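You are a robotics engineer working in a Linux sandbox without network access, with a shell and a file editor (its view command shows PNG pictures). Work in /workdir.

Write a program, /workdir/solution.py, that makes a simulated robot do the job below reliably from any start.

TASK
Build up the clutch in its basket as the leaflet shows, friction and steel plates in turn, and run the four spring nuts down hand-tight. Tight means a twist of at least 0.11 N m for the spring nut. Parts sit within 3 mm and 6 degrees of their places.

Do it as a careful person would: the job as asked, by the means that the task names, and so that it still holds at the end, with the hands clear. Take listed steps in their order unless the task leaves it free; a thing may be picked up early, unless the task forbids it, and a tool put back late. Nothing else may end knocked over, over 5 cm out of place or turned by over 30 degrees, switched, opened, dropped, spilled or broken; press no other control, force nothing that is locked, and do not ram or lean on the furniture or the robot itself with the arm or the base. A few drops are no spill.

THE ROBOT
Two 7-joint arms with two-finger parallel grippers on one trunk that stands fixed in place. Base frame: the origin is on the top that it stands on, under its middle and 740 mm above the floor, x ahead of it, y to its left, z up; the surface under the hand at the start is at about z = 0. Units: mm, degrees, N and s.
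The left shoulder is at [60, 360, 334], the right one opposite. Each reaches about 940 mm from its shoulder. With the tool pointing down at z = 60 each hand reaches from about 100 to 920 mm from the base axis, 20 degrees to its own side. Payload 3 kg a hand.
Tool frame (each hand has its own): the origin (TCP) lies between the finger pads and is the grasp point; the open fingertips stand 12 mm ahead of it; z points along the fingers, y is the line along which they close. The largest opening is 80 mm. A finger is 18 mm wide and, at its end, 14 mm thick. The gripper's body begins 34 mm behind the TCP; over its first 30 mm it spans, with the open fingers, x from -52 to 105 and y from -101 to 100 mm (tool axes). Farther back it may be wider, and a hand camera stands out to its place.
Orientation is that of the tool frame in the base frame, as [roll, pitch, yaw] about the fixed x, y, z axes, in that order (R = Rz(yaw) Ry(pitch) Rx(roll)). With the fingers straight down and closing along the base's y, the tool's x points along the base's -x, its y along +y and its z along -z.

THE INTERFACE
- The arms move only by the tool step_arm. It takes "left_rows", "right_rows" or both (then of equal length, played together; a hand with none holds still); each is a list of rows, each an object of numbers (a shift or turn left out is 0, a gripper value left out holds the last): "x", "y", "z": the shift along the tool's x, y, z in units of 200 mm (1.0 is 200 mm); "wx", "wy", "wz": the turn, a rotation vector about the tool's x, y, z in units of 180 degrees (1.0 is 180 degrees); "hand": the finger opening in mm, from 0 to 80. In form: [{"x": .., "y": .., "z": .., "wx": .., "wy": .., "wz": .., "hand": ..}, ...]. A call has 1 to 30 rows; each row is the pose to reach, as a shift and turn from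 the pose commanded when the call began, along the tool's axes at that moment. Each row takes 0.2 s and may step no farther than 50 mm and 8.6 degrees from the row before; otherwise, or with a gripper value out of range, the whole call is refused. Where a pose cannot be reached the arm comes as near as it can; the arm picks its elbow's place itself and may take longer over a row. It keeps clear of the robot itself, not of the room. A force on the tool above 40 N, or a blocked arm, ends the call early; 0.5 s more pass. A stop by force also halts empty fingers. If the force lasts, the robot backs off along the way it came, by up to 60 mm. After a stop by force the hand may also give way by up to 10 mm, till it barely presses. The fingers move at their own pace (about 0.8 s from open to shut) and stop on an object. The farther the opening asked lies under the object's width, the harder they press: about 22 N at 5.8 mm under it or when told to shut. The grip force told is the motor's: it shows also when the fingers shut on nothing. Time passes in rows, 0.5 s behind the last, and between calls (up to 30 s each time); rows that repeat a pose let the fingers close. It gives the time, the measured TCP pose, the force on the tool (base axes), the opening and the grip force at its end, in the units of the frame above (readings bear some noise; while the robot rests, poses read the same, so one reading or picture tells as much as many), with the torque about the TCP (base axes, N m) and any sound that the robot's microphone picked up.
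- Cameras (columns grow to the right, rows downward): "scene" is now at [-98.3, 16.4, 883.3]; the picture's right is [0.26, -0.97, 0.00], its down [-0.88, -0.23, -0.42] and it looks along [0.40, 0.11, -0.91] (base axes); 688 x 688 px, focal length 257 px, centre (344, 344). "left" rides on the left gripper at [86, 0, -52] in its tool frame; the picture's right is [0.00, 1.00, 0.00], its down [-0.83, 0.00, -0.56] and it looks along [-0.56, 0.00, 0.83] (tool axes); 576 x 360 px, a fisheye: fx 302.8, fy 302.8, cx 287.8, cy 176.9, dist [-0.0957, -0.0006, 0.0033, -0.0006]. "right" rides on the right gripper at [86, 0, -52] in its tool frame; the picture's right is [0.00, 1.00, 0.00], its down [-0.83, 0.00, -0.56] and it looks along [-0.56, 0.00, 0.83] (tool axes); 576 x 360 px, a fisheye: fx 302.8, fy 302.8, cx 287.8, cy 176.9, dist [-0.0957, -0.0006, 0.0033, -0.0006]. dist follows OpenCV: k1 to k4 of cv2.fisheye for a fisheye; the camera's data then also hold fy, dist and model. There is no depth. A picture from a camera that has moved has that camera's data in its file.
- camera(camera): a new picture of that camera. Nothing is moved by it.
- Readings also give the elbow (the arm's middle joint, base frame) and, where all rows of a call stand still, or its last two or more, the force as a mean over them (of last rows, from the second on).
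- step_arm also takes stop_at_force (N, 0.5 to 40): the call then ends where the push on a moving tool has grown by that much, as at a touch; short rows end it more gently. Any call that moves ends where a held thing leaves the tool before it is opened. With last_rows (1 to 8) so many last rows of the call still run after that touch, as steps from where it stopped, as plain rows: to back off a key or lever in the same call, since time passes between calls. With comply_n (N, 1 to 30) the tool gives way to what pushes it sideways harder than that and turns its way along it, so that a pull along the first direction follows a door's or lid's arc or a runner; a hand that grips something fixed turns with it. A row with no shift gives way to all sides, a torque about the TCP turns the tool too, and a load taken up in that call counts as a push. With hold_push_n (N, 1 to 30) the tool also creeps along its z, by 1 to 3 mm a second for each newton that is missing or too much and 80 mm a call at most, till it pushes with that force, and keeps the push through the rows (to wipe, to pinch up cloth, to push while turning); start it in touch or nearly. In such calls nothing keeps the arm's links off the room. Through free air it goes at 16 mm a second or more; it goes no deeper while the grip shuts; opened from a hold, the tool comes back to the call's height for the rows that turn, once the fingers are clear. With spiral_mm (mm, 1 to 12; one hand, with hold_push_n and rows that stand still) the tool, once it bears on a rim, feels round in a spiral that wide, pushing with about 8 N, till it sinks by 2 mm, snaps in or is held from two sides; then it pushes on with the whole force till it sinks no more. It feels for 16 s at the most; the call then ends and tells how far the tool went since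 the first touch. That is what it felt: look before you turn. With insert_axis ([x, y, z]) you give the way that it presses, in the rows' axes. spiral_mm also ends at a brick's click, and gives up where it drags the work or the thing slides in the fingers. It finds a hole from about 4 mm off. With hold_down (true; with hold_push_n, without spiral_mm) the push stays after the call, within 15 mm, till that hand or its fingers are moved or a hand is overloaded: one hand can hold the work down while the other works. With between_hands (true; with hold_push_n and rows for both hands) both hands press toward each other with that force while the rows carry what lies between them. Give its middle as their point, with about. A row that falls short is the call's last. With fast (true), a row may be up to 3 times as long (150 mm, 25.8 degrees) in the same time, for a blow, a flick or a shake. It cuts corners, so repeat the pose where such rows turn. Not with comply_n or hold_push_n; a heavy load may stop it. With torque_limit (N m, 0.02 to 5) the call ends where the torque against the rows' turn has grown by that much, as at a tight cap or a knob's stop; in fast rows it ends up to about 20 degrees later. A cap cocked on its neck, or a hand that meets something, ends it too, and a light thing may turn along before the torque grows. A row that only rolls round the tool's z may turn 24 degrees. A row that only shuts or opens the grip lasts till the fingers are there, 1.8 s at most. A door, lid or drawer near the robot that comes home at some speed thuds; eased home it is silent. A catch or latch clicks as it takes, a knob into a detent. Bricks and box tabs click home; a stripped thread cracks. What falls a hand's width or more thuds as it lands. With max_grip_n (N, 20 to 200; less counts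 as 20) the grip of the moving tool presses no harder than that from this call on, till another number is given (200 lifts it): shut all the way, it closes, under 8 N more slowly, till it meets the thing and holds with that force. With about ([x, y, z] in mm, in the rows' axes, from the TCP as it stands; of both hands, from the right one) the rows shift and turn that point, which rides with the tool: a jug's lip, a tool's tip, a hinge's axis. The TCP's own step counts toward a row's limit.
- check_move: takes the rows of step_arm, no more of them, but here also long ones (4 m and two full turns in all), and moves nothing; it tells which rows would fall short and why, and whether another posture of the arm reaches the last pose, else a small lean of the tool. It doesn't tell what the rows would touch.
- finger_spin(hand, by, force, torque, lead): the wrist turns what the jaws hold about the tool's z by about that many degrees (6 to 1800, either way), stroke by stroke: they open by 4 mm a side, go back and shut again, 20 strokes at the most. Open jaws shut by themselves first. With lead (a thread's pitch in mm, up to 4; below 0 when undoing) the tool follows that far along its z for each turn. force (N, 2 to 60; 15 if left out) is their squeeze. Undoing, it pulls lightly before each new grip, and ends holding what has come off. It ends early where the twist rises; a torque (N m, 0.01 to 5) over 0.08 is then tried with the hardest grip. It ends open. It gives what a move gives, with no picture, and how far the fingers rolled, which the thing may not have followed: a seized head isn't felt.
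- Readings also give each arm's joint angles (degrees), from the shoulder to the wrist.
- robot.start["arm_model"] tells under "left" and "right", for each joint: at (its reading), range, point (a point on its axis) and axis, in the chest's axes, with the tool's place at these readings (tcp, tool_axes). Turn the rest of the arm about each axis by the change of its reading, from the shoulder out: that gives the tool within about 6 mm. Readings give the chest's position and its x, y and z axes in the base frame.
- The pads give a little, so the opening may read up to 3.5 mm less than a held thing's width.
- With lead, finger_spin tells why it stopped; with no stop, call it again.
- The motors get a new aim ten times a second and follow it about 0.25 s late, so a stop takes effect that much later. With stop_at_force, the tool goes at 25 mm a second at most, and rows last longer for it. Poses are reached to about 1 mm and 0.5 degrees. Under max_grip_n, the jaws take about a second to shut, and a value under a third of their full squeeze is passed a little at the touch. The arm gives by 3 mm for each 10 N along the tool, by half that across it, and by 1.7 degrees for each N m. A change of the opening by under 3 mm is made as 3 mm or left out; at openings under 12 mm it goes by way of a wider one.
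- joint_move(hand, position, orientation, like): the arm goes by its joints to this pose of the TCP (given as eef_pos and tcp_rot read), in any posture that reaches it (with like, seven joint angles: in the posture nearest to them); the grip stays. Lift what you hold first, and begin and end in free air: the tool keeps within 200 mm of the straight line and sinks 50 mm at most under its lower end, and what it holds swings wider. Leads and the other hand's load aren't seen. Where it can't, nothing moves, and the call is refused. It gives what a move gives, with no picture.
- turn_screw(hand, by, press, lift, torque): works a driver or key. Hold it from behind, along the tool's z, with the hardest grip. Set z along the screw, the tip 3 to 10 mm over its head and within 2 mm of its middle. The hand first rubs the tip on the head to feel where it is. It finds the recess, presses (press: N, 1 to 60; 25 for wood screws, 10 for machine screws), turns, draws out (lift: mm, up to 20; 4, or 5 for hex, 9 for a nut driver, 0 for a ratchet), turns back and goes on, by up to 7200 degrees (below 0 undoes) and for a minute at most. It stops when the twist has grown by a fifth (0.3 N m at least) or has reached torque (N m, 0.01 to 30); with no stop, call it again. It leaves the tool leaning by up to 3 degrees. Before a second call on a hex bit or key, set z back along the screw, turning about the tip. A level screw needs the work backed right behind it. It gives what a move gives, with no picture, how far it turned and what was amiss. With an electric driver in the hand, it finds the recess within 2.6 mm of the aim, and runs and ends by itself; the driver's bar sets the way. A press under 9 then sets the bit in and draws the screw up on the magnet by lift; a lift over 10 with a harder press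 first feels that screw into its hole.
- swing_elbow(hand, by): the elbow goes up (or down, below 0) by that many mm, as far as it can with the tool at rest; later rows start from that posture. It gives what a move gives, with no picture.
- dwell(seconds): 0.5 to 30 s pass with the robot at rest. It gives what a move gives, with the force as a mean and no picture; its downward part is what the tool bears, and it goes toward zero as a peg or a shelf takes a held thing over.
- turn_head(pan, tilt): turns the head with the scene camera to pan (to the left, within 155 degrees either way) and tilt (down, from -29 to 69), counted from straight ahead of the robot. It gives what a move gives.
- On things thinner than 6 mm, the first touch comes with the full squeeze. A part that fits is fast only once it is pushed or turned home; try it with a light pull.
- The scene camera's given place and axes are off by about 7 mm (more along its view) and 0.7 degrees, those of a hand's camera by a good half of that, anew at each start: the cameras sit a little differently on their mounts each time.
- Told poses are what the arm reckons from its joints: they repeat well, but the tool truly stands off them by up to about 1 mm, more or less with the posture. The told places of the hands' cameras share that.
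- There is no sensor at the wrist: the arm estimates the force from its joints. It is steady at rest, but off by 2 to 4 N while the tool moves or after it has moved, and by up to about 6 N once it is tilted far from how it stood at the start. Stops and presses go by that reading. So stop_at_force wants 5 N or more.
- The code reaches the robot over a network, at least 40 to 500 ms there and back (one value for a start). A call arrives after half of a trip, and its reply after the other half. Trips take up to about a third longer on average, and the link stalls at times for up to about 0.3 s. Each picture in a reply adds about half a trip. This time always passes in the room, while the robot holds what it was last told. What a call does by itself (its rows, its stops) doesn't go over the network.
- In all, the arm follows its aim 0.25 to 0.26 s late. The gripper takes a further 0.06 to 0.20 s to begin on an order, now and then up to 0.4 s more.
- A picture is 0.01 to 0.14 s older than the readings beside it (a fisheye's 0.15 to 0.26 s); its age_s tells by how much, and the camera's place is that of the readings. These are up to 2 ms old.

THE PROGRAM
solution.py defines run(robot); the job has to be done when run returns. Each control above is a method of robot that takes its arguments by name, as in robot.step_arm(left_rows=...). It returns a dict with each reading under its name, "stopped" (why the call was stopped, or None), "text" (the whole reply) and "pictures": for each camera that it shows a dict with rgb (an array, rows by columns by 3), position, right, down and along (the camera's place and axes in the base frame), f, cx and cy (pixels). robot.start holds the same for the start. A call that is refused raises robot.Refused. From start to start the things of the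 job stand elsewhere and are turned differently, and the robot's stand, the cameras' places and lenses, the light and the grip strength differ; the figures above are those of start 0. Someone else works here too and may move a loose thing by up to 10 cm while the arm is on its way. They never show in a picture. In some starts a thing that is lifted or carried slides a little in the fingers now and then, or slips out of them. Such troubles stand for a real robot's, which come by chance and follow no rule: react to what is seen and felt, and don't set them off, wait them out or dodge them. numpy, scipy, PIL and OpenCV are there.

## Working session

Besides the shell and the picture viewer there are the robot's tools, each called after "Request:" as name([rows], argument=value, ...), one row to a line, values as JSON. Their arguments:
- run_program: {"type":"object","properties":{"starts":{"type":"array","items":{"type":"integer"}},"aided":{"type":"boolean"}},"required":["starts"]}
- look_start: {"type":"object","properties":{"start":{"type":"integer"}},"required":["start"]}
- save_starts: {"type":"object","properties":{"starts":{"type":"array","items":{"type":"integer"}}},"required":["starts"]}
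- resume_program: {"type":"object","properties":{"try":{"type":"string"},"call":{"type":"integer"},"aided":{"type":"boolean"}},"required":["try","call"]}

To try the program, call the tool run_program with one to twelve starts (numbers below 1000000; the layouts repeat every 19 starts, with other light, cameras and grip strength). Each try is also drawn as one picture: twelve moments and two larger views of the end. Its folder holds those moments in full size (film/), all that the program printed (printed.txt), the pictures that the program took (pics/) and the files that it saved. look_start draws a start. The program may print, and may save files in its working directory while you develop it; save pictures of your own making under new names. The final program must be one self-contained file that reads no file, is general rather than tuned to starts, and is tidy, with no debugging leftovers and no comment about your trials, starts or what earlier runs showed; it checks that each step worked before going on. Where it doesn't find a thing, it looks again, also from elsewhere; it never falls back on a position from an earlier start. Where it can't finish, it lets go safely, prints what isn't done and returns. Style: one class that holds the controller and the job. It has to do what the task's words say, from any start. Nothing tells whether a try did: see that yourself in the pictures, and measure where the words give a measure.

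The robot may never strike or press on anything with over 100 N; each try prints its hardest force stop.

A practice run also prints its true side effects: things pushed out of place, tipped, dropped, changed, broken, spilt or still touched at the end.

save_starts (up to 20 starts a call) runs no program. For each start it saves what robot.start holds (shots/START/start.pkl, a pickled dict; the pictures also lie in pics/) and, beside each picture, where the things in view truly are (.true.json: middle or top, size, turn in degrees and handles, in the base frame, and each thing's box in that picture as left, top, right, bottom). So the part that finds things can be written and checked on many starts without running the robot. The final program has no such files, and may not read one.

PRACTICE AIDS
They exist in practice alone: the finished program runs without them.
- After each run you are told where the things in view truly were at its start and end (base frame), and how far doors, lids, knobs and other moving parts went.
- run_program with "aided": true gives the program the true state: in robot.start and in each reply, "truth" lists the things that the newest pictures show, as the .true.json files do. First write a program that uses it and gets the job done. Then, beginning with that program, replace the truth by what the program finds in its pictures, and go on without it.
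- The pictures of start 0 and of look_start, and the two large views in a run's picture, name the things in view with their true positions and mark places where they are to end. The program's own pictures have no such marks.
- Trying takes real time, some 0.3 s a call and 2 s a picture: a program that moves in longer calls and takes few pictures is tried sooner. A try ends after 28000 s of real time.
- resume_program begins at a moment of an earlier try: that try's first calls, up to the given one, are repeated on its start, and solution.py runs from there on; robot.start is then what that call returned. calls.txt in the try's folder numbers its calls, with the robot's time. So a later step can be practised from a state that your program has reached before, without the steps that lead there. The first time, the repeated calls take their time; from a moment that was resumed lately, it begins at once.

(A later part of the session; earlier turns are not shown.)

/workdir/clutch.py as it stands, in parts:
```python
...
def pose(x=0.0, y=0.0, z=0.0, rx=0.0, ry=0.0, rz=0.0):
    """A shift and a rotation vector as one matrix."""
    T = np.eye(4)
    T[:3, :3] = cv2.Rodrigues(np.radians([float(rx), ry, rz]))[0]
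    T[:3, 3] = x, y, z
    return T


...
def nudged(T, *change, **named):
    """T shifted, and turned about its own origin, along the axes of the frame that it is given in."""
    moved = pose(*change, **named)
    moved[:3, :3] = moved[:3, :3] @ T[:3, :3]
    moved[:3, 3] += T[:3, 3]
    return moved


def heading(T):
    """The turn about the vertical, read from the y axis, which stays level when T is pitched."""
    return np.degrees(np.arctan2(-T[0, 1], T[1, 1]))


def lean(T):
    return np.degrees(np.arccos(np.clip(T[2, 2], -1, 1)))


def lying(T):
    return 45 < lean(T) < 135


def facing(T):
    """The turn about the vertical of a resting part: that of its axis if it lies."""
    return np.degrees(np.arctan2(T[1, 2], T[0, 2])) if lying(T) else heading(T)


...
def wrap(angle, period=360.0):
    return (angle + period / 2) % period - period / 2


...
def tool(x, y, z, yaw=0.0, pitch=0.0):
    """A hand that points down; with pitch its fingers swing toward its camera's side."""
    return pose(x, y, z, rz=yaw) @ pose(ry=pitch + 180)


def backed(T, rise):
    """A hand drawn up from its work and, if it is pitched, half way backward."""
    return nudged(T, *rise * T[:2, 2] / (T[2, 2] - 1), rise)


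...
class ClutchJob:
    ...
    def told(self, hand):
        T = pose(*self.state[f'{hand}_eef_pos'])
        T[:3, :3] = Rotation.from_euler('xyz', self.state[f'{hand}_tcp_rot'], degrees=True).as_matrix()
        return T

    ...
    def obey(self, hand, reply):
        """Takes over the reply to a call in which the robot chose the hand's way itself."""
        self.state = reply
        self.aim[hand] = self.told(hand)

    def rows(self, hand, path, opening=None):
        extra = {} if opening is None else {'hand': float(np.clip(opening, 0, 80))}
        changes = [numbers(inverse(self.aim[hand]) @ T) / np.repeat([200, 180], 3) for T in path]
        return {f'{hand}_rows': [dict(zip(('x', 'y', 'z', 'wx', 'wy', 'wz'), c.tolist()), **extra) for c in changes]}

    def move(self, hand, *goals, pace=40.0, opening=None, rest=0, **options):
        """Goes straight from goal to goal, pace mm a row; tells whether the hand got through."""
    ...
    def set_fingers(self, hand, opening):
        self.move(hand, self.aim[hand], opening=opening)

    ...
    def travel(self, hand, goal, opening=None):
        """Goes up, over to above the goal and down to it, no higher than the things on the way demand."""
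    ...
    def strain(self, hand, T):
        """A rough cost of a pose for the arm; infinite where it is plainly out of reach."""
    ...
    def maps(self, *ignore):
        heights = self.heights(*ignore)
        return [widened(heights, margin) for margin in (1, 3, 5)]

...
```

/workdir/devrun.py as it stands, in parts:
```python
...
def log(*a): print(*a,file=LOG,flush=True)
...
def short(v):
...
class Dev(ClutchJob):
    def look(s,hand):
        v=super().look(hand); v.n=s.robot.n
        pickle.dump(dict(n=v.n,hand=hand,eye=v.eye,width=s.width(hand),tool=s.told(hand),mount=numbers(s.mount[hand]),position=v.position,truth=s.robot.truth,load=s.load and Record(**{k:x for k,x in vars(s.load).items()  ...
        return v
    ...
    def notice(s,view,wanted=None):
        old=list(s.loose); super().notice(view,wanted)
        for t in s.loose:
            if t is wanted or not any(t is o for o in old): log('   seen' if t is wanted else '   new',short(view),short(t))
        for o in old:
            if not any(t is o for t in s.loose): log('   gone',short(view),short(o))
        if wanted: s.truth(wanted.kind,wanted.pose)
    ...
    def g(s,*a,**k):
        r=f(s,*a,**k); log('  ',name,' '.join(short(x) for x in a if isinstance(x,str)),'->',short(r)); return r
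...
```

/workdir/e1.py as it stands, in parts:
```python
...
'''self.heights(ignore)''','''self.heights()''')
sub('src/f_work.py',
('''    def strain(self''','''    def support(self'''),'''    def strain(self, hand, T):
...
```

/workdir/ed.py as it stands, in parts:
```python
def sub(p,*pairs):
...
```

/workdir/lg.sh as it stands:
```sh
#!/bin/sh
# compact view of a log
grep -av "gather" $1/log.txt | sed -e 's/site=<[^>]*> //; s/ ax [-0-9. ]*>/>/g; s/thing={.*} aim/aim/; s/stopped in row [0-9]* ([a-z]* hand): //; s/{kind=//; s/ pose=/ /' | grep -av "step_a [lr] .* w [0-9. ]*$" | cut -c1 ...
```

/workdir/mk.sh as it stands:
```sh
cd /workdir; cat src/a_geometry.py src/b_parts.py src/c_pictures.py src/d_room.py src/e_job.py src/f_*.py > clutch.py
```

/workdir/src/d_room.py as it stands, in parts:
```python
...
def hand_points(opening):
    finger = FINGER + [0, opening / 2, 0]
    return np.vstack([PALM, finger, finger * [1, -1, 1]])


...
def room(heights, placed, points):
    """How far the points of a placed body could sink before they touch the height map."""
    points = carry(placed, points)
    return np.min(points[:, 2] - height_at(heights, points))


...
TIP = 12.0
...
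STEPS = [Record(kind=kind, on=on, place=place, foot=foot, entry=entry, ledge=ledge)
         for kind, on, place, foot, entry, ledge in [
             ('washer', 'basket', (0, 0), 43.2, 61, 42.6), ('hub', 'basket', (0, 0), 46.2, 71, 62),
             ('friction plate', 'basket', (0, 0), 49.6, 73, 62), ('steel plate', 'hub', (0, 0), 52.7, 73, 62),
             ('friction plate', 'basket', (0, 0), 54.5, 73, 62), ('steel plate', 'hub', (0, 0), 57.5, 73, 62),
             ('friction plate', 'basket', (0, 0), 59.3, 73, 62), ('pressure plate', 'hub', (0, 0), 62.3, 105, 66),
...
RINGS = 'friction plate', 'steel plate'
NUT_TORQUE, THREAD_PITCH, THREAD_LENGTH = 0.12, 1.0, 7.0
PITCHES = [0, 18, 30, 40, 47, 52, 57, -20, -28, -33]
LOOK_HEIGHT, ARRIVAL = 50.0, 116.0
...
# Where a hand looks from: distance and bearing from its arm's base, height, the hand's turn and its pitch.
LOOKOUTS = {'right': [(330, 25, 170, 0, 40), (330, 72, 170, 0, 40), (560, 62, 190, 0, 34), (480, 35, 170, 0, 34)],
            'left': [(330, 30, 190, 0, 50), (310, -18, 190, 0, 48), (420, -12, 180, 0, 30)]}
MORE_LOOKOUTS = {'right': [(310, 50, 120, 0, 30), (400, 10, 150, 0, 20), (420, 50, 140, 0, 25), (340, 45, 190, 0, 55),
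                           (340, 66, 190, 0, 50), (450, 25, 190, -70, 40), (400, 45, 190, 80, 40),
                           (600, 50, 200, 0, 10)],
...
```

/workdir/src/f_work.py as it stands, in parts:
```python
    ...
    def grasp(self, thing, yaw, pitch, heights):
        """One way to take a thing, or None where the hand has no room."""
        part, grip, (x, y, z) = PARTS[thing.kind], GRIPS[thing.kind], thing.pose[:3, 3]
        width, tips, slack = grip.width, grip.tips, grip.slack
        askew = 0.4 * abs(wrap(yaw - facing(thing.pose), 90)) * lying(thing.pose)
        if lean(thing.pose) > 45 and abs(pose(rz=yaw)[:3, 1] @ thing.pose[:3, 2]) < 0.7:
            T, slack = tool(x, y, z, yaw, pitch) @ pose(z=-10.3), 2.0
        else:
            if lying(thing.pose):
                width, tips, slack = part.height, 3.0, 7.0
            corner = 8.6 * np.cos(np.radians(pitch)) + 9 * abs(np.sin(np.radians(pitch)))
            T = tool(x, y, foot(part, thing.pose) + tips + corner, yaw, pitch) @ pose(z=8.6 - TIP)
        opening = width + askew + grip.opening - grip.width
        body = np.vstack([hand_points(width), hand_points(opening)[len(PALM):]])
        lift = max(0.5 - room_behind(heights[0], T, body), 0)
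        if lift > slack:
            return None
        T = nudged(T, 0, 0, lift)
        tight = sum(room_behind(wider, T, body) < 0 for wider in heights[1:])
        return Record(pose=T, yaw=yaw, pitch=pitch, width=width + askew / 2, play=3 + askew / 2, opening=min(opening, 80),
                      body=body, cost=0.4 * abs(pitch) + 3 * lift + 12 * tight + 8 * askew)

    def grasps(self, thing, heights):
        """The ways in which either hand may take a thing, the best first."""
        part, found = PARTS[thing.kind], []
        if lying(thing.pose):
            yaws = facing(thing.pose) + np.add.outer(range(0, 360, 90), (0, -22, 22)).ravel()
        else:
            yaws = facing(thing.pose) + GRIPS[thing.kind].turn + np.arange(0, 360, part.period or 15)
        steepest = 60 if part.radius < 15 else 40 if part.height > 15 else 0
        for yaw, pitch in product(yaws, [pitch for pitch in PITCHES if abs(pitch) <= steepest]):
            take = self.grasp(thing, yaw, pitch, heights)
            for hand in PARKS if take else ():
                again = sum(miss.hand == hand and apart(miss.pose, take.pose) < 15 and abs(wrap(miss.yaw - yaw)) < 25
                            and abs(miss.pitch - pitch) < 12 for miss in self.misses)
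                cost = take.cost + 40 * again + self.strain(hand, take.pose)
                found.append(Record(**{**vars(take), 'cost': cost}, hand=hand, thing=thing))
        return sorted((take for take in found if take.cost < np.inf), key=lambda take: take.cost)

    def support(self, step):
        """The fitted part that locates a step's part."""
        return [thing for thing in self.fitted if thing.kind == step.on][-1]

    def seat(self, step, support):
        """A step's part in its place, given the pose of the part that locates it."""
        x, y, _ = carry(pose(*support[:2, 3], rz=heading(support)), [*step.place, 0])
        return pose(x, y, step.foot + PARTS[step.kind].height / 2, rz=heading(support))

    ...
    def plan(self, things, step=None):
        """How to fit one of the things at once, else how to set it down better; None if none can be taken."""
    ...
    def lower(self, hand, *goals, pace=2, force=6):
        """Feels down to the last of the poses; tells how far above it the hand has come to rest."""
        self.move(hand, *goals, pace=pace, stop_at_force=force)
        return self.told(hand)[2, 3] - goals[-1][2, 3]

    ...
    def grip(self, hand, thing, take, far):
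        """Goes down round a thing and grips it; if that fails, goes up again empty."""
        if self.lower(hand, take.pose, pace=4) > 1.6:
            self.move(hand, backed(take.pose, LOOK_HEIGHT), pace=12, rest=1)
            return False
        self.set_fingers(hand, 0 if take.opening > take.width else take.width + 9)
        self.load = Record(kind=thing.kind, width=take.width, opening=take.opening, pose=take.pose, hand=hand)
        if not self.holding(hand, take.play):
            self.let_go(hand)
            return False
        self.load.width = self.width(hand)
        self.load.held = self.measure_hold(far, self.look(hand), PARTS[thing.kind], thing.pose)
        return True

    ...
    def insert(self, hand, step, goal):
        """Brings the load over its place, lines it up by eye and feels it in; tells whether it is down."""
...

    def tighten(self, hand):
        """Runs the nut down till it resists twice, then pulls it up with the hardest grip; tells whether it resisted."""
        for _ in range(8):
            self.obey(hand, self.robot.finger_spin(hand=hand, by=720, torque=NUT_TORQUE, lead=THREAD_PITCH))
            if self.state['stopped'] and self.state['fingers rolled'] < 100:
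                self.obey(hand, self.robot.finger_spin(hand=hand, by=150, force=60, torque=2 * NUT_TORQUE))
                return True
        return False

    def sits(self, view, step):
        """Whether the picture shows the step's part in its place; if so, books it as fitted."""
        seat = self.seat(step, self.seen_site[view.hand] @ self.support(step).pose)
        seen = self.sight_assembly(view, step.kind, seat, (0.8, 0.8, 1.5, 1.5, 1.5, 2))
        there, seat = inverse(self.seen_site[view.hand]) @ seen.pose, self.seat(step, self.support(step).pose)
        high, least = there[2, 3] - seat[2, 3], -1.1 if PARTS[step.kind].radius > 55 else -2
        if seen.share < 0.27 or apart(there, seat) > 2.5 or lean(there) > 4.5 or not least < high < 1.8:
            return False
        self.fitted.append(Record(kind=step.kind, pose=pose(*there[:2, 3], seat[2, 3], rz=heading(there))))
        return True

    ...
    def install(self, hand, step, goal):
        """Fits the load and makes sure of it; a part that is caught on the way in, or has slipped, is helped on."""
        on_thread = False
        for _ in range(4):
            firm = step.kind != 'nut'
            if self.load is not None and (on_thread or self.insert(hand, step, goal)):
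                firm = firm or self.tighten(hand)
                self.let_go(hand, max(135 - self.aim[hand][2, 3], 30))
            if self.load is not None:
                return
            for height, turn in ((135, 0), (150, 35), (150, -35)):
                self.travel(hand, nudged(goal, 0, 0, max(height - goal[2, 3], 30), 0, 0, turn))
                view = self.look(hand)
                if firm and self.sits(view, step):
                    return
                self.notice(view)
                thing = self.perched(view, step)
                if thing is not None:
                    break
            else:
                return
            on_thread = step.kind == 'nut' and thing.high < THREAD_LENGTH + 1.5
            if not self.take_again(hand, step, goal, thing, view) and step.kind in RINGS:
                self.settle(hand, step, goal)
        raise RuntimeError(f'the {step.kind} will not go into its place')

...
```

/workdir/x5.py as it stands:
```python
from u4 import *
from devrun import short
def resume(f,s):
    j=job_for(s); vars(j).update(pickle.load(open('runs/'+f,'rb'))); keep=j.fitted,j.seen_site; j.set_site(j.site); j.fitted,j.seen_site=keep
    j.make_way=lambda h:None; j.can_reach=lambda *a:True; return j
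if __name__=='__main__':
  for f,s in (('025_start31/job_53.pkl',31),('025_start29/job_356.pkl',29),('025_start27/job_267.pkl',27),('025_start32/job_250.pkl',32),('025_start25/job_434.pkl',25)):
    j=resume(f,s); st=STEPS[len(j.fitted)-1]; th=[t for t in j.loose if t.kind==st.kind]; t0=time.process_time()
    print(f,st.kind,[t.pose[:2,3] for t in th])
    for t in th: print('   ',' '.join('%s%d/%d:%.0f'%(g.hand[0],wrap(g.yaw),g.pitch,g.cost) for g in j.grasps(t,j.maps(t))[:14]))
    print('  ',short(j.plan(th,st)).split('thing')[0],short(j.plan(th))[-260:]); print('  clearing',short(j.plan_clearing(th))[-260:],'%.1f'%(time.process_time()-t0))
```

```bash
cd /workdir; cp -r src src_027; python3 - <<'E'
from ed import sub
sub('src/d_room.py',"(450, 25, 190, -70, 40)","(420, 20, 190, -70, 40)","(480, 35, 170, 0, 34)","(470, 35, 180, 0, 34)",
"NUT_TORQUE, THREAD_PITCH","LIFTER_WAIST = 40.0\nNUT_TORQUE, THREAD_PITCH")
sub('src/f_work.py',
("    def tighten(self, hand):","    def sits("),
'''    def tighten(self, hand, step):
        """Runs the nut down till it has resisted twice, then pulls it up with the hardest grip; tells if it resisted."""
        x, y, _ = self.seat(step, self.seen_site[hand] @ self.support(step).pose)[:3, 3]
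        stops = 0
        for _ in range(8):
            if stops < 2:
                self.obey(hand, self.robot.finger_spin(hand=hand, by=720, torque=NUT_TORQUE, lead=THREAD_PITCH))
                stops += bool(self.state['stopped'])
                # The hand drifts as it spins: its open fingers go back straight and deep round the nut.
                self.lower(hand, tool(x, y, step.ledge + TIP + 2.5, heading(self.aim[hand])))
        self.obey(hand, self.robot.finger_spin(hand=hand, by=150, force=60, torque=2 * NUT_TORQUE))
        return stops > 0

''',
"firm = firm or self.tighten(hand)","firm = firm or self.tighten(hand, step)",
"if self.lower(hand, take.pose, pace=4) > 1.6:",
"if self.lower(hand, *[backed(take.pose, rise) for rise in (4.5, 3, 1.5, 0)], pace=4) > 1.6:",
"""        askew = 0.4 * abs(wrap(yaw - facing(thing.pose), 90)) * lying(thing.pose)
""","""        off = abs(wrap(yaw - facing(thing.pose), 90))
        askew = 0.4 * off * lying(thing.pose)
        if thing.kind == 'lifter' and off < 22:
            width, askew = LIFTER_WAIST, 5.0
""",
"np.arange(0, 360, part.period or 15)","np.arange(0, 360, 45 if thing.kind == 'lifter' else part.period or 15)")
E
sh mk.sh; cat > solution.py <<'E'
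import sys
sys.path.insert(0,'/workdir')
import devrun
def run(robot): devrun.run(robot,resume='027_start35/job_333.pkl',stop_after=13)
E
cat ed.py; ls runs/027_start34/job_3*; ls runs/027_start51/job_4*
```

```text
def sub(p,*pairs):
    p='/workdir/'+p; s=open(p).read()
    for a,b in zip(pairs[::2],pairs[1::2]):
        if isinstance(a,tuple):
            i=s.index(a[0]); k=s.index(a[1],i); s=s[:i]+b+s[k:]
        else:
            assert s.count(a)==1,(s.count(a),a)
            s=s.replace(a,b)
    open(p,'w').write(s)
runs/027_start34/job_302.pkl
runs/027_start34/job_320.pkl
runs/027_start34/job_33.pkl
runs/027_start51/job_427.pkl
runs/027_start51/job_447.pkl
runs/027_start51/job_487.pkl
```

Request:
resume_program(try="027_start35", call=333, aided=true)

```text
start 35: the program ran to its end; ended at 699 s after 41 calls; force stops 0; side effects: none; picture: runs/028_start35/film.png
truly, at the start (base frame, mm): thrust washer middle [340.0, 5.0, 18.0], turned -90.0 degrees; clutch hub middle [275.0, 283.0, 39.0], turned 16.0 degrees; friction plate middle [460.0, 450.0, 18.0], turned -90.0 degrees; steel plate middle [460.0, -30.0, 17.0], turned -90.0 degrees; friction plate middle [460.0, 290.0, 18.0], turned -90.0 degrees; steel plate middle [460.0, -190.0, 17.0], turned -90.0 degrees; friction plate middle [460.0, 130.0, 18.0], turned -90.0 degrees; pressure plate middle [207.0, 433.0, 17.0], turned 100.0 degrees; lifter plate middle [260.0, -5.0, 14.0], turned -90.0 degrees; clutch spring middle [203.0, -149.0, 21.0], turned 98.0 degrees; clutch spring middle [130.0, -223.0, 12.0], turned 32.0 degrees; clutch spring middle [143.0, -269.0, 12.0], turned 144.0 degrees; clutch spring middle [261.0, -226.0, 21.0], turned 71.0 degrees; release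 bearing middle [339.0, -40.0, 14.0], turned 92.0 degrees; push pin middle [352.0, -114.0, 18.0], turned 163.0 degrees; spring nut middle [283.0, -98.0, 17.0], turned 163.0 degrees
truly, at the end (base frame, mm): thrust washer middle [282.0, 130.0, 45.0], turned -90.0 degrees; clutch hub middle [282.0, 130.0, 76.0], turned 0.0 degrees; friction plate middle [282.0, 130.0, 56.0], turned -90.0 degrees; steel plate middle [282.0, 130.0, 54.0], turned -90.0 degrees; friction plate middle [282.0, 130.0, 52.0], turned -90.0 degrees; steel plate middle [283.0, 130.0, 58.0], turned -90.0 degrees; friction plate middle [283.0, 130.0, 61.0], turned -90.0 degrees; pressure plate middle [282.0, 130.0, 70.0], turned 90.0 degrees; lifter plate middle [276.0, 25.0, 14.0], turned -68.0 degrees; clutch spring middle [264.0, 112.0, 78.0], turned 159.0 degrees; clutch spring middle [264.0, 147.0, 78.0], turned 93.0 degrees; clutch spring middle [301.0, 148.0, 78.0], turned 130.0 degrees; release bearing middle [434.0, -30.0, 14.0], turned 91.0 degrees; push pin middle [352.0, -114.0, 18.0], turned 163.0 degrees; spring nut middle [378.0, -70.0, 17.0], turned 149.0 degrees; spring nut middle [215.0, -287.0, 17.0], turned 69.0 degrees
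Not finished: no lifter can be taken. Still to fit: lifter, nut, nut, nut, nut, bearing, pin
fitted 12 calls 374 t 699 cpu 5 mem 159
```

```bash
cd /workdir; cat > y7.py <<'E'
from x5 import *
j=resume('027_start35/job_333.pkl',35); t=[t for t in j.loose if t.kind=='lifter'][0]; H=j.maps(t)
for yaw in facing(t.pose)+np.arange(0,360,45):
    out=[]
    for w in (40,70):
        T=tool(*t.pose[:2,3],9+0.8+12,yaw); 
        out.append([round(room(H[0],T,b),1) for b in (PALM,hand_points(w)[len(PALM):],hand_points(w+12)[len(PALM):])])
    print('%.0f'%yaw,out,j.strain('right',T),j.strain('left',T))
E
python3 y7.py
```

```text
22 [[np.float64(-51.2), np.float64(-44.0), np.float64(-44.0)], [np.float64(-51.2), np.float64(-61.0), np.float64(-61.0)]] 11.70603361102706 36.50176175435186
67 [[np.float64(-5.0), np.float64(0.8), np.float64(0.8)], [np.float64(-5.0), np.float64(0.8), np.float64(0.8)]] 7.8542544944581305 inf
112 [[np.float64(-5.0), np.float64(0.8), np.float64(0.8)], [np.float64(-5.0), np.float64(0.8), np.float64(0.8)]] 7.37747537788917 46.00572648331366
157 [[np.float64(-51.2), np.float64(-44.0), np.float64(-61.0)], [np.float64(-51.2), np.float64(-61.0), np.float64(-61.0)]] 10.275696261320238 35.98423236182003
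202 [[np.float64(-51.2), np.float64(-44.0), np.float64(-44.0)], [np.float64(-51.2), np.float64(-61.0), np.float64(-61.0)]] 16.54891714475128 29.337738240326402
247 [[np.float64(-33.2), np.float64(0.8), np.float64(0.8)], [np.float64(-33.2), np.float64(0.8), np.float64(0.8)]] 26.197138028182334 26.066244118832763
292 [[np.float64(-33.2), np.float64(0.8), np.float64(0.8)], [np.float64(-33.2), np.float64(0.8), np.float64(0.8)]] inf 26.169749997339146
337 [[np.float64(-51.2), np.float64(-44.0), np.float64(-61.0)], [np.float64(-51.2), np.float64(-61.0), np.float64(-61.0)]] 18.93281272759601 29.6482558758455
```

```bash
cd /workdir; python3 - <<'E'
from ed import sub
sub('src/d_room.py',"PITCHES = [0, 18, 30, 40, 47, 52, 57, -20, -28, -33]","PITCHES = [0, 18, 30, 40, 47, 52, 57, -10, -20, -28, -33]")
sub('src/f_work.py',"40 if part.height > 15 else 0","40 if part.height > 15 else 10 * (thing.kind not in RINGS)",
"            width, askew = LIFTER_WAIST, 5.0\n","            width, askew = LIFTER_WAIST, 5.0 + abs(pitch)\n")
E
sh mk.sh; python3 - <<'E'
import sys; sys.path.insert(0,'/workdir')
from x5 import *
j=resume('027_start35/job_333.pkl',35); t=[t for t in j.loose if t.kind=='lifter'][0]
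print([(g.hand,round(g.yaw),g.pitch,round(g.cost)) for g in j.grasps(t,j.maps(t))])
print(short(j.plan([t],STEPS[12])))
E
```

```text
[('right', 112, -10, 142), ('left', 112, -10, 159)]
{pose=<276.8 25.2 22.9 yaw 111.8 tilt 10.0> pitch=-10 width=47.50 cost=141.85 hand=right thing={kind=lifter pose=<276.63 25.71 13.23 yaw 21.8 lean 0.4 ax -0.01 -0.01> share=0.49 range=196.31} aim=stand goal=<433.2 50.1 23.5 yaw 90.0 tilt 10.0>}
```

Request:
resume_program(try="027_start35", call=333, aided=true)

```text
start 35: the program ran to its end; ended at 689 s after 32 calls; force stops 0; side effects: none; picture: runs/029_start35/film.png
truly, at the start (base frame, mm): thrust washer middle [340.0, 5.0, 18.0], turned -90.0 degrees; clutch hub middle [275.0, 283.0, 39.0], turned 16.0 degrees; friction plate middle [460.0, 450.0, 18.0], turned -90.0 degrees; steel plate middle [460.0, -30.0, 17.0], turned -90.0 degrees; friction plate middle [460.0, 290.0, 18.0], turned -90.0 degrees; steel plate middle [460.0, -190.0, 17.0], turned -90.0 degrees; friction plate middle [460.0, 130.0, 18.0], turned -90.0 degrees; pressure plate middle [207.0, 433.0, 17.0], turned 100.0 degrees; lifter plate middle [260.0, -5.0, 14.0], turned -90.0 degrees; clutch spring middle [203.0, -149.0, 21.0], turned 98.0 degrees; clutch spring middle [130.0, -223.0, 12.0], turned 32.0 degrees; clutch spring middle [143.0, -269.0, 12.0], turned 144.0 degrees; clutch spring middle [261.0, -226.0, 21.0], turned 71.0 degrees; release bearing middle [339.0, -40.0, 14.0], turned 92.0 degrees; push pin middle [352.0, -114.0, 18.0], turned 163.0 degrees; spring nut middle [283.0, -98.0, 17.0], turned 163.0 degrees
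truly, at the end (base frame, mm): clutch hub middle [282.0, 130.0, 76.0], turned 0.0 degrees; friction plate middle [282.0, 130.0, 56.0], turned -90.0 degrees; friction plate middle [282.0, 130.0, 51.0], turned -90.0 degrees; friction plate middle [283.0, 130.0, 61.0], turned -90.0 degrees; pressure plate middle [282.0, 130.0, 70.0], turned 90.0 degrees; lifter plate middle [283.0, 130.0, 95.0], turned -90.0 degrees; clutch spring middle [264.0, 112.0, 78.0], turned 159.0 degrees; clutch spring middle [264.0, 147.0, 78.0], turned 93.0 degrees; clutch spring middle [301.0, 110.0, 78.0], turned -171.0 degrees; clutch spring middle [301.0, 148.0, 78.0], turned 130.0 degrees; release bearing middle [339.0, -40.0, 14.0], turned 92.0 degrees; push pin middle [352.0, -114.0, 18.0], turned 163.0 degrees; spring nut middle [283.0, -98.0, 17.0], turned 163.0 degrees; spring nut middle [215.0, -287.0, 17.0], turned 69.0 degrees; spring nut middle [252.0, -141.0, 17.0], turned -96.0 degrees; folded work t-shirt middle [554.0, -639.0, 29.0], turned -89.0 degrees
Not finished: dev stop. Still to fit: nut, nut, nut, nut, bearing, pin
fitted 13 calls 365 t 689 cpu 2 mem 157
```

```bash
cd /workdir; sh lg.sh runs/029_start35 200 | head -40; cat > probe2.py <<'E'
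from devrun import *
def hook(j):
    j.stop_after=14
    old=j.tighten
    def tighten(hand,step):
        r=old(hand,step); R=j.robot
        x,y,_=j.seat(step,j.seen_site[hand]@j.support(step).pose)[:3,3]
        for z in (114,117):
          for op in (25,0,25,0):
            for lim in (0.1,0.15,0.2,0.25,0.3,0.4):
                j.move(hand,tool(x,y,z,135),opening=25,pace=3,rest=1)
                if op==0: j.set_fingers(hand,0)
                path=[j.aim[hand]@pose(rz=4*i) for i in range(1,13)]
                s=R.step_arm(**j.rows(hand,path),torque_limit=lim); j.obey(hand,s)
                log('TQ z',z,'open',op,'lim',lim,'stopped',bool(s['stopped']),'yaw %.0f'%heading(j.told(hand)),s[hand+'_wrist_torque'][2],s[hand+'_grip_force'])
                j.set_fingers(hand,25)
                if not s['stopped']: break
        return r
    j.tighten=tighten
    j.run()
E
cat > solution.py <<'E'
import sys
sys.path.insert(0,'/workdir')
import devrun,probe2
def run(robot): devrun.run(robot,resume='027_start34/job_320.pkl',stop_after=14,hook=probe2.hook)
E
```

```text
== step 13 lifter call 333 t 0 cpu 1
   plan  -> {pose=<276.8 25.2 22.9 yaw 111.8 tilt 10.0> pitch=-10 width=47.50 cost=141.85 hand=right aim=stand goal=<433.2 50.1 23.5 yaw 90.0 tilt 10.0>}
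   seen view336 lifter <276.53 25.50 13.88 yaw 21.9 lean 0.4> share=0.50 range=134.18}
      truth lifter [276.0, 25.0, 14.0] -68.0 0
   lower right -> -0.13
   measure_hold  -> <-0.2 -1.3 9.3 yaw 90.3 tilt 9.1>
   pick  -> True
   lower right -> 0.18
   seen view347 lifter <434.05 53.01 13.88 yaw -0.2 lean 0.2> share=0.45 range=135.78}
      truth lifter [433.0, 53.0, 14.0] -90.0 0
== step 13 lifter call 347 t 658 cpu 1
   plan  -> {pose=<434.0 53.0 21.9 yaw 134.8 tilt 0.0> pitch=0 width=70.00 cost=14.25 hand=right aim=fit goal=<283.2 129.9 102.9 yaw 135.3 tilt 0.2>}
   seen view350 lifter <434.11 53.07 13.66 yaw -0.1 lean 0.1> share=0.48 range=137.17}
      truth lifter [433.0, 53.0, 14.0] -90.0 0
   lower right -> 0.23
   measure_hold  -> <0.5 -1.0 8.1 yaw 134.8 tilt 0.2>
   pick  -> True
   has_slid  -> False
   sight view358 moved [-0.2  0.3  0.3  0.  -0.1  0.1] <284.08 129.85 113.64 yaw 0.7 lean 0.4> [0.48 0.56 0.3 ] site 282.9 130.5 -0.1 0.2 hub 0.3 -0.3 -0.0
      truth lifter [283.0, 130.0, 114.0] -90.0 1
   #359 t676 step_a r [282.4, 129.9, 103.2] F [-1.0, 0.1, 0.7] M [-0.16, -0.05, 0.0] w 69.1 41.0  FORCE 
   lower right -> 3.04
   insert right -> True
   sight view363 moved [ 0.5  0.1  0.2 -0.1 -0.1 -0. ] <283.74 130.26 95.02 yaw 0.1 lean 0.2> [0.44 0.57 0.4 ] site 283.0 130.2 0.1 0.2 hub 0.2 -0.3 -0.0
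      truth lifter [283.0, 130.0, 95.0] -90.0 0
   sits  -> True
== step 14 nut call 363 t 681 cpu 2
   park right [ 16.  25.  49. 129. -31.  38. -48.]
   #365 t689 joint_ r [449.6, -449.9, 349.6] F [0.0, -1.1, -1.2] M [0.03, 0.04, 0.12] w 79.9 0.1   
END [('clutch hub', [282.0, 130.0, 76.0], 0.0, 0), ('friction plate', [282.0, 130.0, 56.0], -90.0, 0), ('friction plate', [282.0, 130.0, 51.0], -90.0, 0), ('friction plate', [283.0, 130.0, 61.0], -90.
```

Request:
resume_program(try="027_start34", call=320, aided=true)

```text
start 34: the program ran to its end; ended at 613 s after 0 calls; force stops 0; side effects: none; picture: runs/030_start34/film.png
truly, at the start (base frame, mm): thrust washer middle [340.0, 5.0, 18.0], turned -90.0 degrees; clutch hub middle [282.0, 295.0, 39.0], turned -90.0 degrees; friction plate middle [460.0, 450.0, 18.0], turned -90.0 degrees; steel plate middle [460.0, -30.0, 17.0], turned -90.0 degrees; friction plate middle [460.0, 290.0, 18.0], turned -90.0 degrees; steel plate middle [460.0, -190.0, 17.0], turned -90.0 degrees; friction plate middle [460.0, 130.0, 18.0], turned -90.0 degrees; pressure plate middle [279.0, 496.0, 17.0], turned 72.0 degrees; lifter plate middle [260.0, -5.0, 14.0], turned -90.0 degrees; clutch spring middle [278.0, -211.0, 21.0], turned -175.0 degrees; clutch spring middle [269.0, -272.0, 21.0], turned 79.0 degrees; clutch spring middle [93.0, -166.0, 12.0], turned 145.0 degrees; clutch spring middle [228.0, -286.0, 21.0], turned -22.0 degrees; release bearing middle [355.0, -105.0, 14.0], turned -90.0 degrees; push pin middle [335.0, -210.0, 18.0], turned -32.0 degrees; spring nut middle [54.0, -236.0, 8.0], turned -89.0 degrees
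truly, at the end (base frame, mm): thrust washer middle [282.0, 130.0, 45.0], turned -91.0 degrees; clutch hub middle [282.0, 130.0, 76.0], turned -90.0 degrees; friction plate middle [282.0, 131.0, 56.0], turned -90.0 degrees; steel plate middle [282.0, 131.0, 54.0], turned -90.0 degrees; friction plate middle [282.0, 130.0, 51.0], turned -90.0 degrees; steel plate middle [282.0, 130.0, 58.0], turned -90.0 degrees; friction plate middle [282.0, 130.0, 61.0], turned -90.0 degrees; pressure plate middle [283.0, 130.0, 70.0], turned 89.0 degrees; lifter plate middle [282.0, 131.0, 95.0], turned 0.0 degrees; clutch spring middle [301.0, 149.0, 78.0], turned -116.0 degrees; clutch spring middle [264.0, 149.0, 78.0], turned 150.0 degrees; clutch spring middle [263.0, 112.0, 78.0], turned -141.0 degrees; clutch spring middle [300.0, 112.0, 78.0], turned 53.0 degrees; release bearing middle [355.0, -105.0, 14.0], turned -90.0 degrees; push pin middle [335.0, -210.0, 18.0], turned -31.0 degrees; spring nut middle [54.0, -236.0, 8.0], turned -89.0 degrees
, line 84, in run
    try: (hook or Dev.run)(j)
         ~~~~~~~~~~~~~~~~~^^^
  File "/workdir/probe2.py", line 20, in hook
    j.run()
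    ~~~~~^^
  File "/workdir/clutch.py", line 1302, in run
    self.build()
    ~~~~~~~~~~^^
  File "/workdir/clutch.py", line 1296, in build
    self.work_on(STEPS[done - 1])
    ~~~~~~~~~~~~^^^^^^^^^^^^^^^^^
  File "/workdir/devrun.py", line 51, in work_on
    pickle.dump({k:v for k,v in vars(s).items() if k not in('robot','state','floor')},open('job_%d.pkl'%s.robot.n,'wb'))
    ~~~~~~~~~~~^^^^^^^^^^^^^^^^^^^^^^^^^^^^^^^^^^^^^^^^^^^^^^^^^^^^^^^^^^^^^^^^^^^^^^^^^^^^^^^^^^^^^^^^^^^^^^^^^^^^^^^^^
AttributeError: Can't get local object 'hook.<locals>.tighten'

fitted 13 calls 320 t 0 cpu 1 mem 143
```

```bash
cd /workdir; grep -a "TQ\| spin \|tighten\|sits\|lower" runs/030_start34/log.txt | sed 's/the twist at the wrist rose to the torque asked for/TWIST/' | cut -c1-200
```

```text
AttributeError: Can't get local object 'hook.<locals>.tighten'
```

```bash
cd /workdir; python3 - <<'E'
from ed import sub
sub('devrun.py',"if k not in('robot','state','floor')}","if k not in('robot','state','floor') and not callable(v)}")
E
```

```text
(no output)
```

Request:
resume_program(try="027_start34", call=320, aided=true)

```text
start 34: the program ran to its end; ended at 979 s after 59 calls; force stops 0; side effects: none; picture: runs/031_start34/film.png
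truly, at the start (base frame, mm): thrust washer middle [340.0, 5.0, 18.0], turned -90.0 degrees; clutch hub middle [282.0, 295.0, 39.0], turned -90.0 degrees; friction plate middle [460.0, 450.0, 18.0], turned -90.0 degrees; steel plate middle [460.0, -30.0, 17.0], turned -90.0 degrees; friction plate middle [460.0, 290.0, 18.0], turned -90.0 degrees; steel plate middle [460.0, -190.0, 17.0], turned -90.0 degrees; friction plate middle [460.0, 130.0, 18.0], turned -90.0 degrees; pressure plate middle [279.0, 496.0, 17.0], turned 72.0 degrees; lifter plate middle [260.0, -5.0, 14.0], turned -90.0 degrees; clutch spring middle [278.0, -211.0, 21.0], turned -175.0 degrees; clutch spring middle [269.0, -272.0, 21.0], turned 79.0 degrees; clutch spring middle [93.0, -166.0, 12.0], turned 145.0 degrees; clutch spring middle [228.0, -286.0, 21.0], turned -22.0 degrees; release bearing middle [355.0, -105.0, 14.0], turned -90.0 degrees; push pin middle [335.0, -210.0, 18.0], turned -32.0 degrees; spring nut middle [54.0, -236.0, 8.0], turned -89.0 degrees
truly, at the end (base frame, mm): clutch hub middle [282.0, 130.0, 76.0], turned -92.0 degrees; friction plate middle [282.0, 130.0, 56.0], turned -91.0 degrees; friction plate middle [282.0, 130.0, 51.0], turned -91.0 degrees; friction plate middle [282.0, 130.0, 61.0], turned -91.0 degrees; pressure plate middle [282.0, 130.0, 70.0], turned 88.0 degrees; lifter plate middle [281.0, 131.0, 95.0], turned -2.0 degrees; clutch spring middle [301.0, 148.0, 78.0], turned -118.0 degrees; clutch spring middle [264.0, 149.0, 78.0], turned 149.0 degrees; clutch spring middle [263.0, 113.0, 78.0], turned -143.0 degrees; clutch spring middle [299.0, 112.0, 78.0], turned 51.0 degrees; release bearing middle [355.0, -105.0, 14.0], turned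 -90.0 degrees; push pin middle [335.0, -210.0, 18.0], turned -32.0 degrees; spring nut middle [301.0, 148.0, 102.0], turned -13.0 degrees; spring nut middle [318.0, -279.0, 17.0], turned 121.0 degrees; spring nut middle [123.0, -107.0, 8.0], turned -12.0 degrees; clutch basket middle [282.0, 130.0, 40.0], turned -90.0 degrees
Not finished: dev stop. Still to fit: nut, nut, nut, bearing, pin
fitted 14 calls 379 t 979 cpu 4 mem 235
```

```bash
cd /workdir; grep -a "TQ\| spin \|tighten\|sits\|lower" runs/031_start34/log.txt | sed 's/the twist at the wrist rose to the torque asked for/TWIST/' | cut -c1-200
```

```text
   lower right -> -0.03
   lower right -> 1.51
   #333 t672 spin [301.5, 148.1, 117.5] [-178.9, 0.7, 133.8] F [2.0, 0.9, -1.0] M [-0.02, 0.29, -0.11] w 25.2 None {'fingers rolled': 720.0, 'strokes': 5}
   lower right -> -0.30
   #335 t721 spin [301.7, 146.8, 112.2] [180.0, -0.8, 133.3] F [0.6, 1.3, -0.6] M [-0.13, 0.1, -0.02] w 25.2 None {'fingers rolled': 720.0, 'strokes': 5}
   lower right -> -0.10
   #337 t772 spin [302.2, 147.2, 112.4] [-179.5, 0.0, 133.5] F [1.0, 0.7, -0.4] M [-0.16, 0.04, -0.14] w 25.2 None {'fingers rolled': 720.0, 'strokes': 5}
   lower right -> -0.20
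   #339 t832 spin [301.5, 147.6, 114.4] [179.9, -0.3, 26.9] F [2.2, -1.3, 0.0] M [0.17, 0.35, -0.25] w 25.0 TWIST {'fingers rolled': 275.0, 'strokes': 6}
   lower right -> 0.00
   #341 t902 spin [302.0, 147.8, 113.1] [179.8, -0.5, -121.4] F [1.2, -0.2, -2.6] M [0.0, 0.11, -0.1] w 25.0 None {'fingers rolled': 690.0, 'strokes': 9}
   lower right -> 0.00
   #343 t938 spin [302.0, 146.9, 113.5] [-179.9, 0.1, -93.6] F [2.0, 2.4, -1.1] M [-0.05, 0.28, -0.08] w 25.0 TWIST {'fingers rolled': 134.0, 'strokes': 5}
   lower right -> 0.50
   #345 t948 spin [302.5, 146.2, 114.4] [180.0, 0.2, 116.5] F [-0.6, 0.7, -1.0] M [0.01, 0.05, -0.01] w 25.0 None {'fingers rolled': 150.0, 'strokes': 2}
   tighten right -> True
TQ z 114 open 25 lim 0.1 stopped False yaw -92 0.06 0.0
TQ z 114 open 0 lim 0.1 stopped False yaw -92 0.05 29.6
TQ z 114 open 25 lim 0.1 stopped False yaw -92 0.04 0.0
TQ z 114 open 0 lim 0.1 stopped False yaw -92 0.03 30.1
TQ z 117 open 25 lim 0.1 stopped False yaw -92 0.02 0.1
TQ z 117 open 0 lim 0.1 stopped False yaw -92 0.03 29.6
TQ z 117 open 25 lim 0.1 stopped False yaw -92 0.02 0.0
TQ z 117 open 0 lim 0.1 stopped False yaw -92 0.04 29.6
   sits  -> True
```

```bash
cd /workdir; grep -a -A22 "tighten right" runs/031_start34/log.txt | cut -c1-260; grep -a -n "^34[5-9]\|^35[0-3]" runs/031_start34/calls.txt | cut -c1-300; tail -32 runs/031_start34/calls.txt | head -12| cut -c1-300
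```

```text
   tighten right -> True
   #346 t950 step_a r [301.4, 146.3, 114.2] F [1.1, -2.1, -1.8] M [0.36, 0.23, 0.05] w 25.0 0.1   {'right hand out of reach, approached as far as the arm can': "row 5 (row 5: the arm would meet the robot's body; short by 0.0 mm and 10.0 degrees)"}
   #347 t951 step_a r [301.6, 146.1, 114.1] F [1.2, -2.1, -1.8] M [0.34, 0.24, 0.06] w 25.0 0.0   {'right hand out of reach, approached as far as the arm can': "row 1 (row 1: the arm would meet the robot's body; short by 0.0 mm and 4.0 degrees)"}
TQ z 114 open 25 lim 0.1 stopped False yaw -92 0.06 0.0
   #348 t952 step_a r [301.6, 146.1, 114.1] F [1.1, -2.0, -1.8] M [0.34, 0.21, 0.04] w 25.0 0.1   
   #349 t953 step_a r [301.6, 146.1, 114.1] F [1.2, -1.9, -1.9] M [0.32, 0.23, 0.05] w 25.0 0.0   {'right hand out of reach, approached as far as the arm can': "row 1 (row 1: the arm would meet the robot's body; short by 0.0 mm and 8.0 degrees)"}
   #350 t954 step_a r [301.7, 146.1, 114.1] F [1.8, -1.9, -1.7] M [0.31, 0.28, 0.05] w 15.0 30.4   
   #351 t954 step_a r [301.7, 146.1, 114.1] F [1.7, -2.0, -1.6] M [0.33, 0.32, 0.05] w 15.0 29.6   {'right hand out of reach, approached as far as the arm can': "row 1 (row 1: the arm would meet the robot's body; short by 0.0 mm and 4.0 degrees)"}
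TQ z 114 open 0 lim 0.1 stopped False yaw -92 0.05 29.6
   #352 t956 step_a r [301.6, 146.1, 114.1] F [1.3, -2.1, -1.8] M [0.34, 0.27, 0.03] w 25.0 0.0   
   #353 t956 step_a r [301.7, 146.0, 114.1] F [1.3, -1.9, -1.9] M [0.29, 0.27, 0.05] w 25.0 0.0   {'right hand out of reach, approached as far as the arm can': "row 1 (row 1: the arm would meet the robot's body; short by 0.0 mm and 8.0 degrees)"}
   #354 t957 step_a r [301.6, 146.1, 114.1] F [1.2, -2.1, -2.1] M [0.34, 0.26, 0.04] w 25.0 0.0   {'right hand out of reach, approached as far as the arm can': "row 1 (row 1: the arm would meet the robot's body; short by 0.0 mm and 4.0 degrees)"}
TQ z 114 open 25 lim 0.1 stopped False yaw -92 0.04 0.0
   #355 t958 step_a r [301.7, 146.1, 114.1] F [1.3, -2.0, -1.9] M [0.3, 0.26, 0.06] w 25.0 0.1   
   #356 t959 step_a r [301.6, 146.1, 114.1] F [1.3, -2.1, -2.0] M [0.32, 0.27, 0.04] w 25.0 0.1   {'right hand out of reach, approached as far as the arm can': "row 1 (row 1: the arm would meet the robot's body; short by 0.0 mm and 8.0 degrees)"}
   #357 t960 step_a r [301.7, 146.1, 114.1] F [1.6, -2.1, -1.9] M [0.34, 0.29, 0.02] w 15.0 29.6   
   #358 t960 step_a r [301.7, 146.1, 114.1] F [1.7, -1.8, -1.9] M [0.39, 0.27, 0.03] w 15.0 30.1   {'right hand out of reach, approached as far as the arm can': "row 1 (row 1: the arm would meet the robot's body; short by 0.0 mm and 4.0 degrees)"}
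TQ z 114 open 0 lim 0.1 stopped False yaw -92 0.03 30.1
   #359 t961 step_a r [301.6, 146.1, 114.0] F [1.4, -1.9, -1.8] M [0.35, 0.28, 0.04] w 25.0 0.0   
   #360 t962 step_a r [301.7, 146.1, 114.0] F [1.4, -2.0, -1.8] M [0.36, 0.28, 0.03] w 25.0 0.1   {'right hand out of reach, approached as far as the arm can': "row 1 (row 1: the arm would meet the robot's body; short by 0.0 mm and 8.0 degrees)"}
   #361 t963 step_a r [301.7, 146.1, 114.0] F [1.4, -1.9, -1.9] M [0.36, 0.27, 0.02] w 25.0 0.1   {'right hand out of reach, approached as far as the arm can': "row 1 (row 1: the arm would meet the robot's body; short by 0.0 mm and 4.0 degrees)"}
TQ z 117 open 25 lim 0.1 stopped False yaw -92 0.02 0.1
   #362 t964 step_a r [301.7, 146.1, 114.0] F [1.5, -2.0, -1.9] M [0.36, 0.28, 0.03] w 25.0 0.2   
345:345 948.5 s finger_spin
346:346 950.1 s step_arm
347:347 950.9 s step_arm
348:348 951.9 s step_arm
349:349 952.7 s step_arm
350:350 953.7 s step_arm
351:351 954.5 s step_arm
352:352 955.5 s step_arm
353:353 956.2 s step_arm
348 951.9 s step_arm
349 952.7 s step_arm
350 953.7 s step_arm
351 954.5 s step_arm
352 955.5 s step_arm
353 956.2 s step_arm
354 957.0 s step_arm
355 957.9 s step_arm
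356 958.6 s step_arm
357 959.6 s step_arm
358 960.4 s step_arm
359 961.4 s step_arm
```

```bash
cd /workdir; python3 - <<'E'
from ed import sub
sub('probe2.py',"j.move(hand,tool(x,y,z,135),opening=25,pace=3,rest=1)","j.move(hand,*j.arc(hand,j.aim[hand],tool(x,y,z,130),30),opening=25,pace=3,rest=1)",
"for lim in (0.1,0.15,0.2,0.25,0.3,0.4)","for lim in (0.05,0.1,0.14,0.18,0.22,0.26,0.3,0.4)")
E
```

```text
(no output)
```

Request:
resume_program(try="027_start34", call=320, aided=true)

```text
start 34: the program ran to its end; ended at 1006 s after 143 calls; force stops 0; side effects: none; picture: runs/032_start34/film.png
truly, at the start (base frame, mm): thrust washer middle [340.0, 5.0, 18.0], turned -90.0 degrees; clutch hub middle [282.0, 295.0, 39.0], turned -90.0 degrees; friction plate middle [460.0, 450.0, 18.0], turned -90.0 degrees; steel plate middle [460.0, -30.0, 17.0], turned -90.0 degrees; friction plate middle [460.0, 290.0, 18.0], turned -90.0 degrees; steel plate middle [460.0, -190.0, 17.0], turned -90.0 degrees; friction plate middle [460.0, 130.0, 18.0], turned -90.0 degrees; pressure plate middle [279.0, 496.0, 17.0], turned 72.0 degrees; lifter plate middle [260.0, -5.0, 14.0], turned -90.0 degrees; clutch spring middle [278.0, -211.0, 21.0], turned -175.0 degrees; clutch spring middle [269.0, -272.0, 21.0], turned 79.0 degrees; clutch spring middle [93.0, -166.0, 12.0], turned 145.0 degrees; clutch spring middle [228.0, -286.0, 21.0], turned -22.0 degrees; release bearing middle [355.0, -105.0, 14.0], turned -90.0 degrees; push pin middle [335.0, -210.0, 18.0], turned -32.0 degrees; spring nut middle [54.0, -236.0, 8.0], turned -89.0 degrees
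truly, at the end (base frame, mm): clutch hub middle [282.0, 130.0, 76.0], turned -92.0 degrees; friction plate middle [282.0, 130.0, 56.0], turned -91.0 degrees; friction plate middle [282.0, 130.0, 51.0], turned -91.0 degrees; friction plate middle [282.0, 130.0, 61.0], turned -91.0 degrees; pressure plate middle [282.0, 130.0, 70.0], turned 88.0 degrees; lifter plate middle [282.0, 130.0, 95.0], turned -2.0 degrees; clutch spring middle [301.0, 149.0, 78.0], turned -118.0 degrees; clutch spring middle [265.0, 149.0, 78.0], turned 149.0 degrees; clutch spring middle [263.0, 113.0, 78.0], turned -143.0 degrees; clutch spring middle [299.0, 111.0, 78.0], turned 51.0 degrees; release bearing middle [355.0, -105.0, 14.0], turned -90.0 degrees; push pin middle [335.0, -210.0, 18.0], turned -32.0 degrees; spring nut middle [54.0, -236.0, 8.0], turned -89.0 degrees; spring nut middle [301.0, 148.0, 102.0], turned -17.0 degrees; spring nut middle [318.0, -279.0, 17.0], turned 121.0 degrees; spring nut middle [123.0, -107.0, 8.0], turned -12.0 degrees
Not finished: dev stop. Still to fit: nut, nut, nut, bearing, pin
fitted 14 calls 463 t 1006 cpu 4 mem 235
```

```bash
cd /workdir; grep -a "TQ\| spin \|tighten\|sits" runs/032_start34/log.txt | sed 's/the twist at the wrist rose to the torque asked for/TWIST/' | cut -c1-200
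```

```text
   #333 t672 spin [301.5, 148.0, 118.0] [-179.6, -0.1, 134.3] F [2.8, 1.5, -0.7] M [-0.21, 0.42, -0.05] w 25.2 None {'fingers rolled': 720.0, 'strokes': 5}
   #335 t722 spin [301.6, 147.3, 112.9] [-179.4, -0.4, 134.3] F [1.3, 0.0, -1.9] M [0.13, 0.11, -0.09] w 25.2 None {'fingers rolled': 720.0, 'strokes': 5}
   #337 t772 spin [301.6, 147.4, 112.0] [-179.7, 0.1, 134.2] F [1.3, 0.5, -0.6] M [-0.2, 0.04, -0.07] w 25.0 None {'fingers rolled': 720.0, 'strokes': 5}
   #339 t795 spin [300.9, 148.0, 114.3] [-179.9, 0.2, -36.6] F [2.2, 0.1, -0.7] M [0.18, 0.28, -0.16] w 25.2 TWIST {'fingers rolled': 39.0, 'strokes': 2}
   #341 t824 spin [301.6, 147.7, 114.1] [180.0, -0.2, -83.9] F [2.0, -0.4, -1.3] M [0.09, 0.21, 0.01] w 25.2 TWIST {'fingers rolled': 221.0, 'strokes': 4}
   #343 t834 spin [302.1, 146.9, 113.9] [-179.9, -0.1, 126.2] F [1.3, 0.7, 0.4] M [-0.13, 0.32, -0.31] w 25.0 None {'fingers rolled': 150.0, 'strokes': 2}
   tighten right -> True
TQ z 114 open 25 lim 0.05 stopped True yaw 129 0.03 0.0
TQ z 114 open 25 lim 0.1 stopped True yaw 125 -0.13 0.1
TQ z 114 open 25 lim 0.14 stopped True yaw 108 0.07 0.1
TQ z 114 open 25 lim 0.18 stopped False yaw 82 -0.15 0.1
TQ z 114 open 0 lim 0.05 stopped True yaw 129 -0.22 29.7
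TQ z 114 open 0 lim 0.1 stopped True yaw 115 -0.28 29.8
TQ z 114 open 0 lim 0.14 stopped True yaw 127 -0.15 29.8
TQ z 114 open 0 lim 0.18 stopped True yaw 127 -0.13 29.6
TQ z 114 open 0 lim 0.22 stopped True yaw 121 -0.04 30.0
TQ z 114 open 0 lim 0.26 stopped True yaw 105 -0.2 29.9
TQ z 114 open 0 lim 0.3 stopped False yaw 83 0.01 30.5
TQ z 114 open 25 lim 0.05 stopped True yaw 119 -0.13 0.1
TQ z 114 open 25 lim 0.1 stopped False yaw 82 -0.12 0.0
TQ z 114 open 0 lim 0.05 stopped True yaw 129 -0.19 30.2
TQ z 114 open 0 lim 0.1 stopped True yaw 128 -0.15 29.7
TQ z 114 open 0 lim 0.14 stopped True yaw 117 -0.13 30.0
TQ z 114 open 0 lim 0.18 stopped True yaw 128 0.0 30.0
TQ z 114 open 0 lim 0.22 stopped False yaw 82 0.04 30.7
TQ z 117 open 25 lim 0.05 stopped False yaw 82 -0.11 0.0
TQ z 117 open 0 lim 0.05 stopped True yaw 130 0.14 30.0
TQ z 117 open 0 lim 0.1 stopped True yaw 123 -0.07 29.7
TQ z 117 open 0 lim 0.14 stopped True yaw 126 -0.18 30.2
TQ z 117 open 0 lim 0.18 stopped False yaw 82 -0.03 30.1
TQ z 117 open 25 lim 0.05 stopped True yaw 129 -0.22 0.1
TQ z 117 open 25 lim 0.1 stopped True yaw 118 -0.18 0.1
TQ z 117 open 25 lim 0.14 stopped True yaw 120 -0.02 0.0
TQ z 117 open 25 lim 0.18 stopped False yaw 82 -0.2 0.2
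TQ z 117 open 0 lim 0.05 stopped True yaw 130 -0.13 30.0
TQ z 117 open 0 lim 0.1 stopped True yaw 128 -0.21 30.0
TQ z 117 open 0 lim 0.14 stopped True yaw 127 -0.03 30.1
TQ z 117 open 0 lim 0.18 stopped False yaw 82 -0.05 30.0
   sits  -> True
```

```bash
cd /workdir; cat > probe3.py <<'E'
from devrun import *
def hook(j):
    hand='right'; R=j.robot
    t=min([t for t in j.loose if t.kind=='nut' and lean(t.pose)<10],key=lambda t:np.hypot(t.pose[0,3]-318,t.pose[1,3]+279))
    j.travel(hand,tool(*t.pose[:2,3],80,20),30); j.notice(j.look(hand),t)
    x,y,z=t.pose[:3,3]; f=z-7.5
    for dx in (0,3):
      for op in (29,0):
        j.move(hand,tool(x+dx,y,f+11+12,20),opening=29,pace=5,rest=1); j.set_fingers(hand,op)
        for i in range(5):
            j.move(hand,nudged(j.aim[hand],0,0,-2),pace=1)
            log('AX dx',dx,'open',op,'tips %.1f aim %.1f'%(j.told(hand)[2,3]-12-f,j.aim[hand][2,3]-12-f),j.state[hand+'_contact_force'],j.state[hand+'_grip_force'],j.width(hand),j.state['stopped'])
        j.set_fingers(hand,29)
    for lim in (8,12,16,20,25,30,35):
        j.move(hand,tool(x,y,f+11+12,20),opening=29,pace=5,rest=1); j.set_fingers(hand,0)
        j.move(hand,tool(x,y,f+1+12,20),pace=2,stop_at_force=lim)
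        log('AX lim',lim,'tips %.1f aim %.1f'%(j.told(hand)[2,3]-12-f,j.aim[hand][2,3]-12-f),j.state[hand+'_contact_force'],j.state['stopped'])
        stop=j.state['stopped']
        j.set_fingers(hand,29)
        if not stop: break
E
sed -i 's/probe2/probe3/g' solution.py
```

```text
(no output)
```

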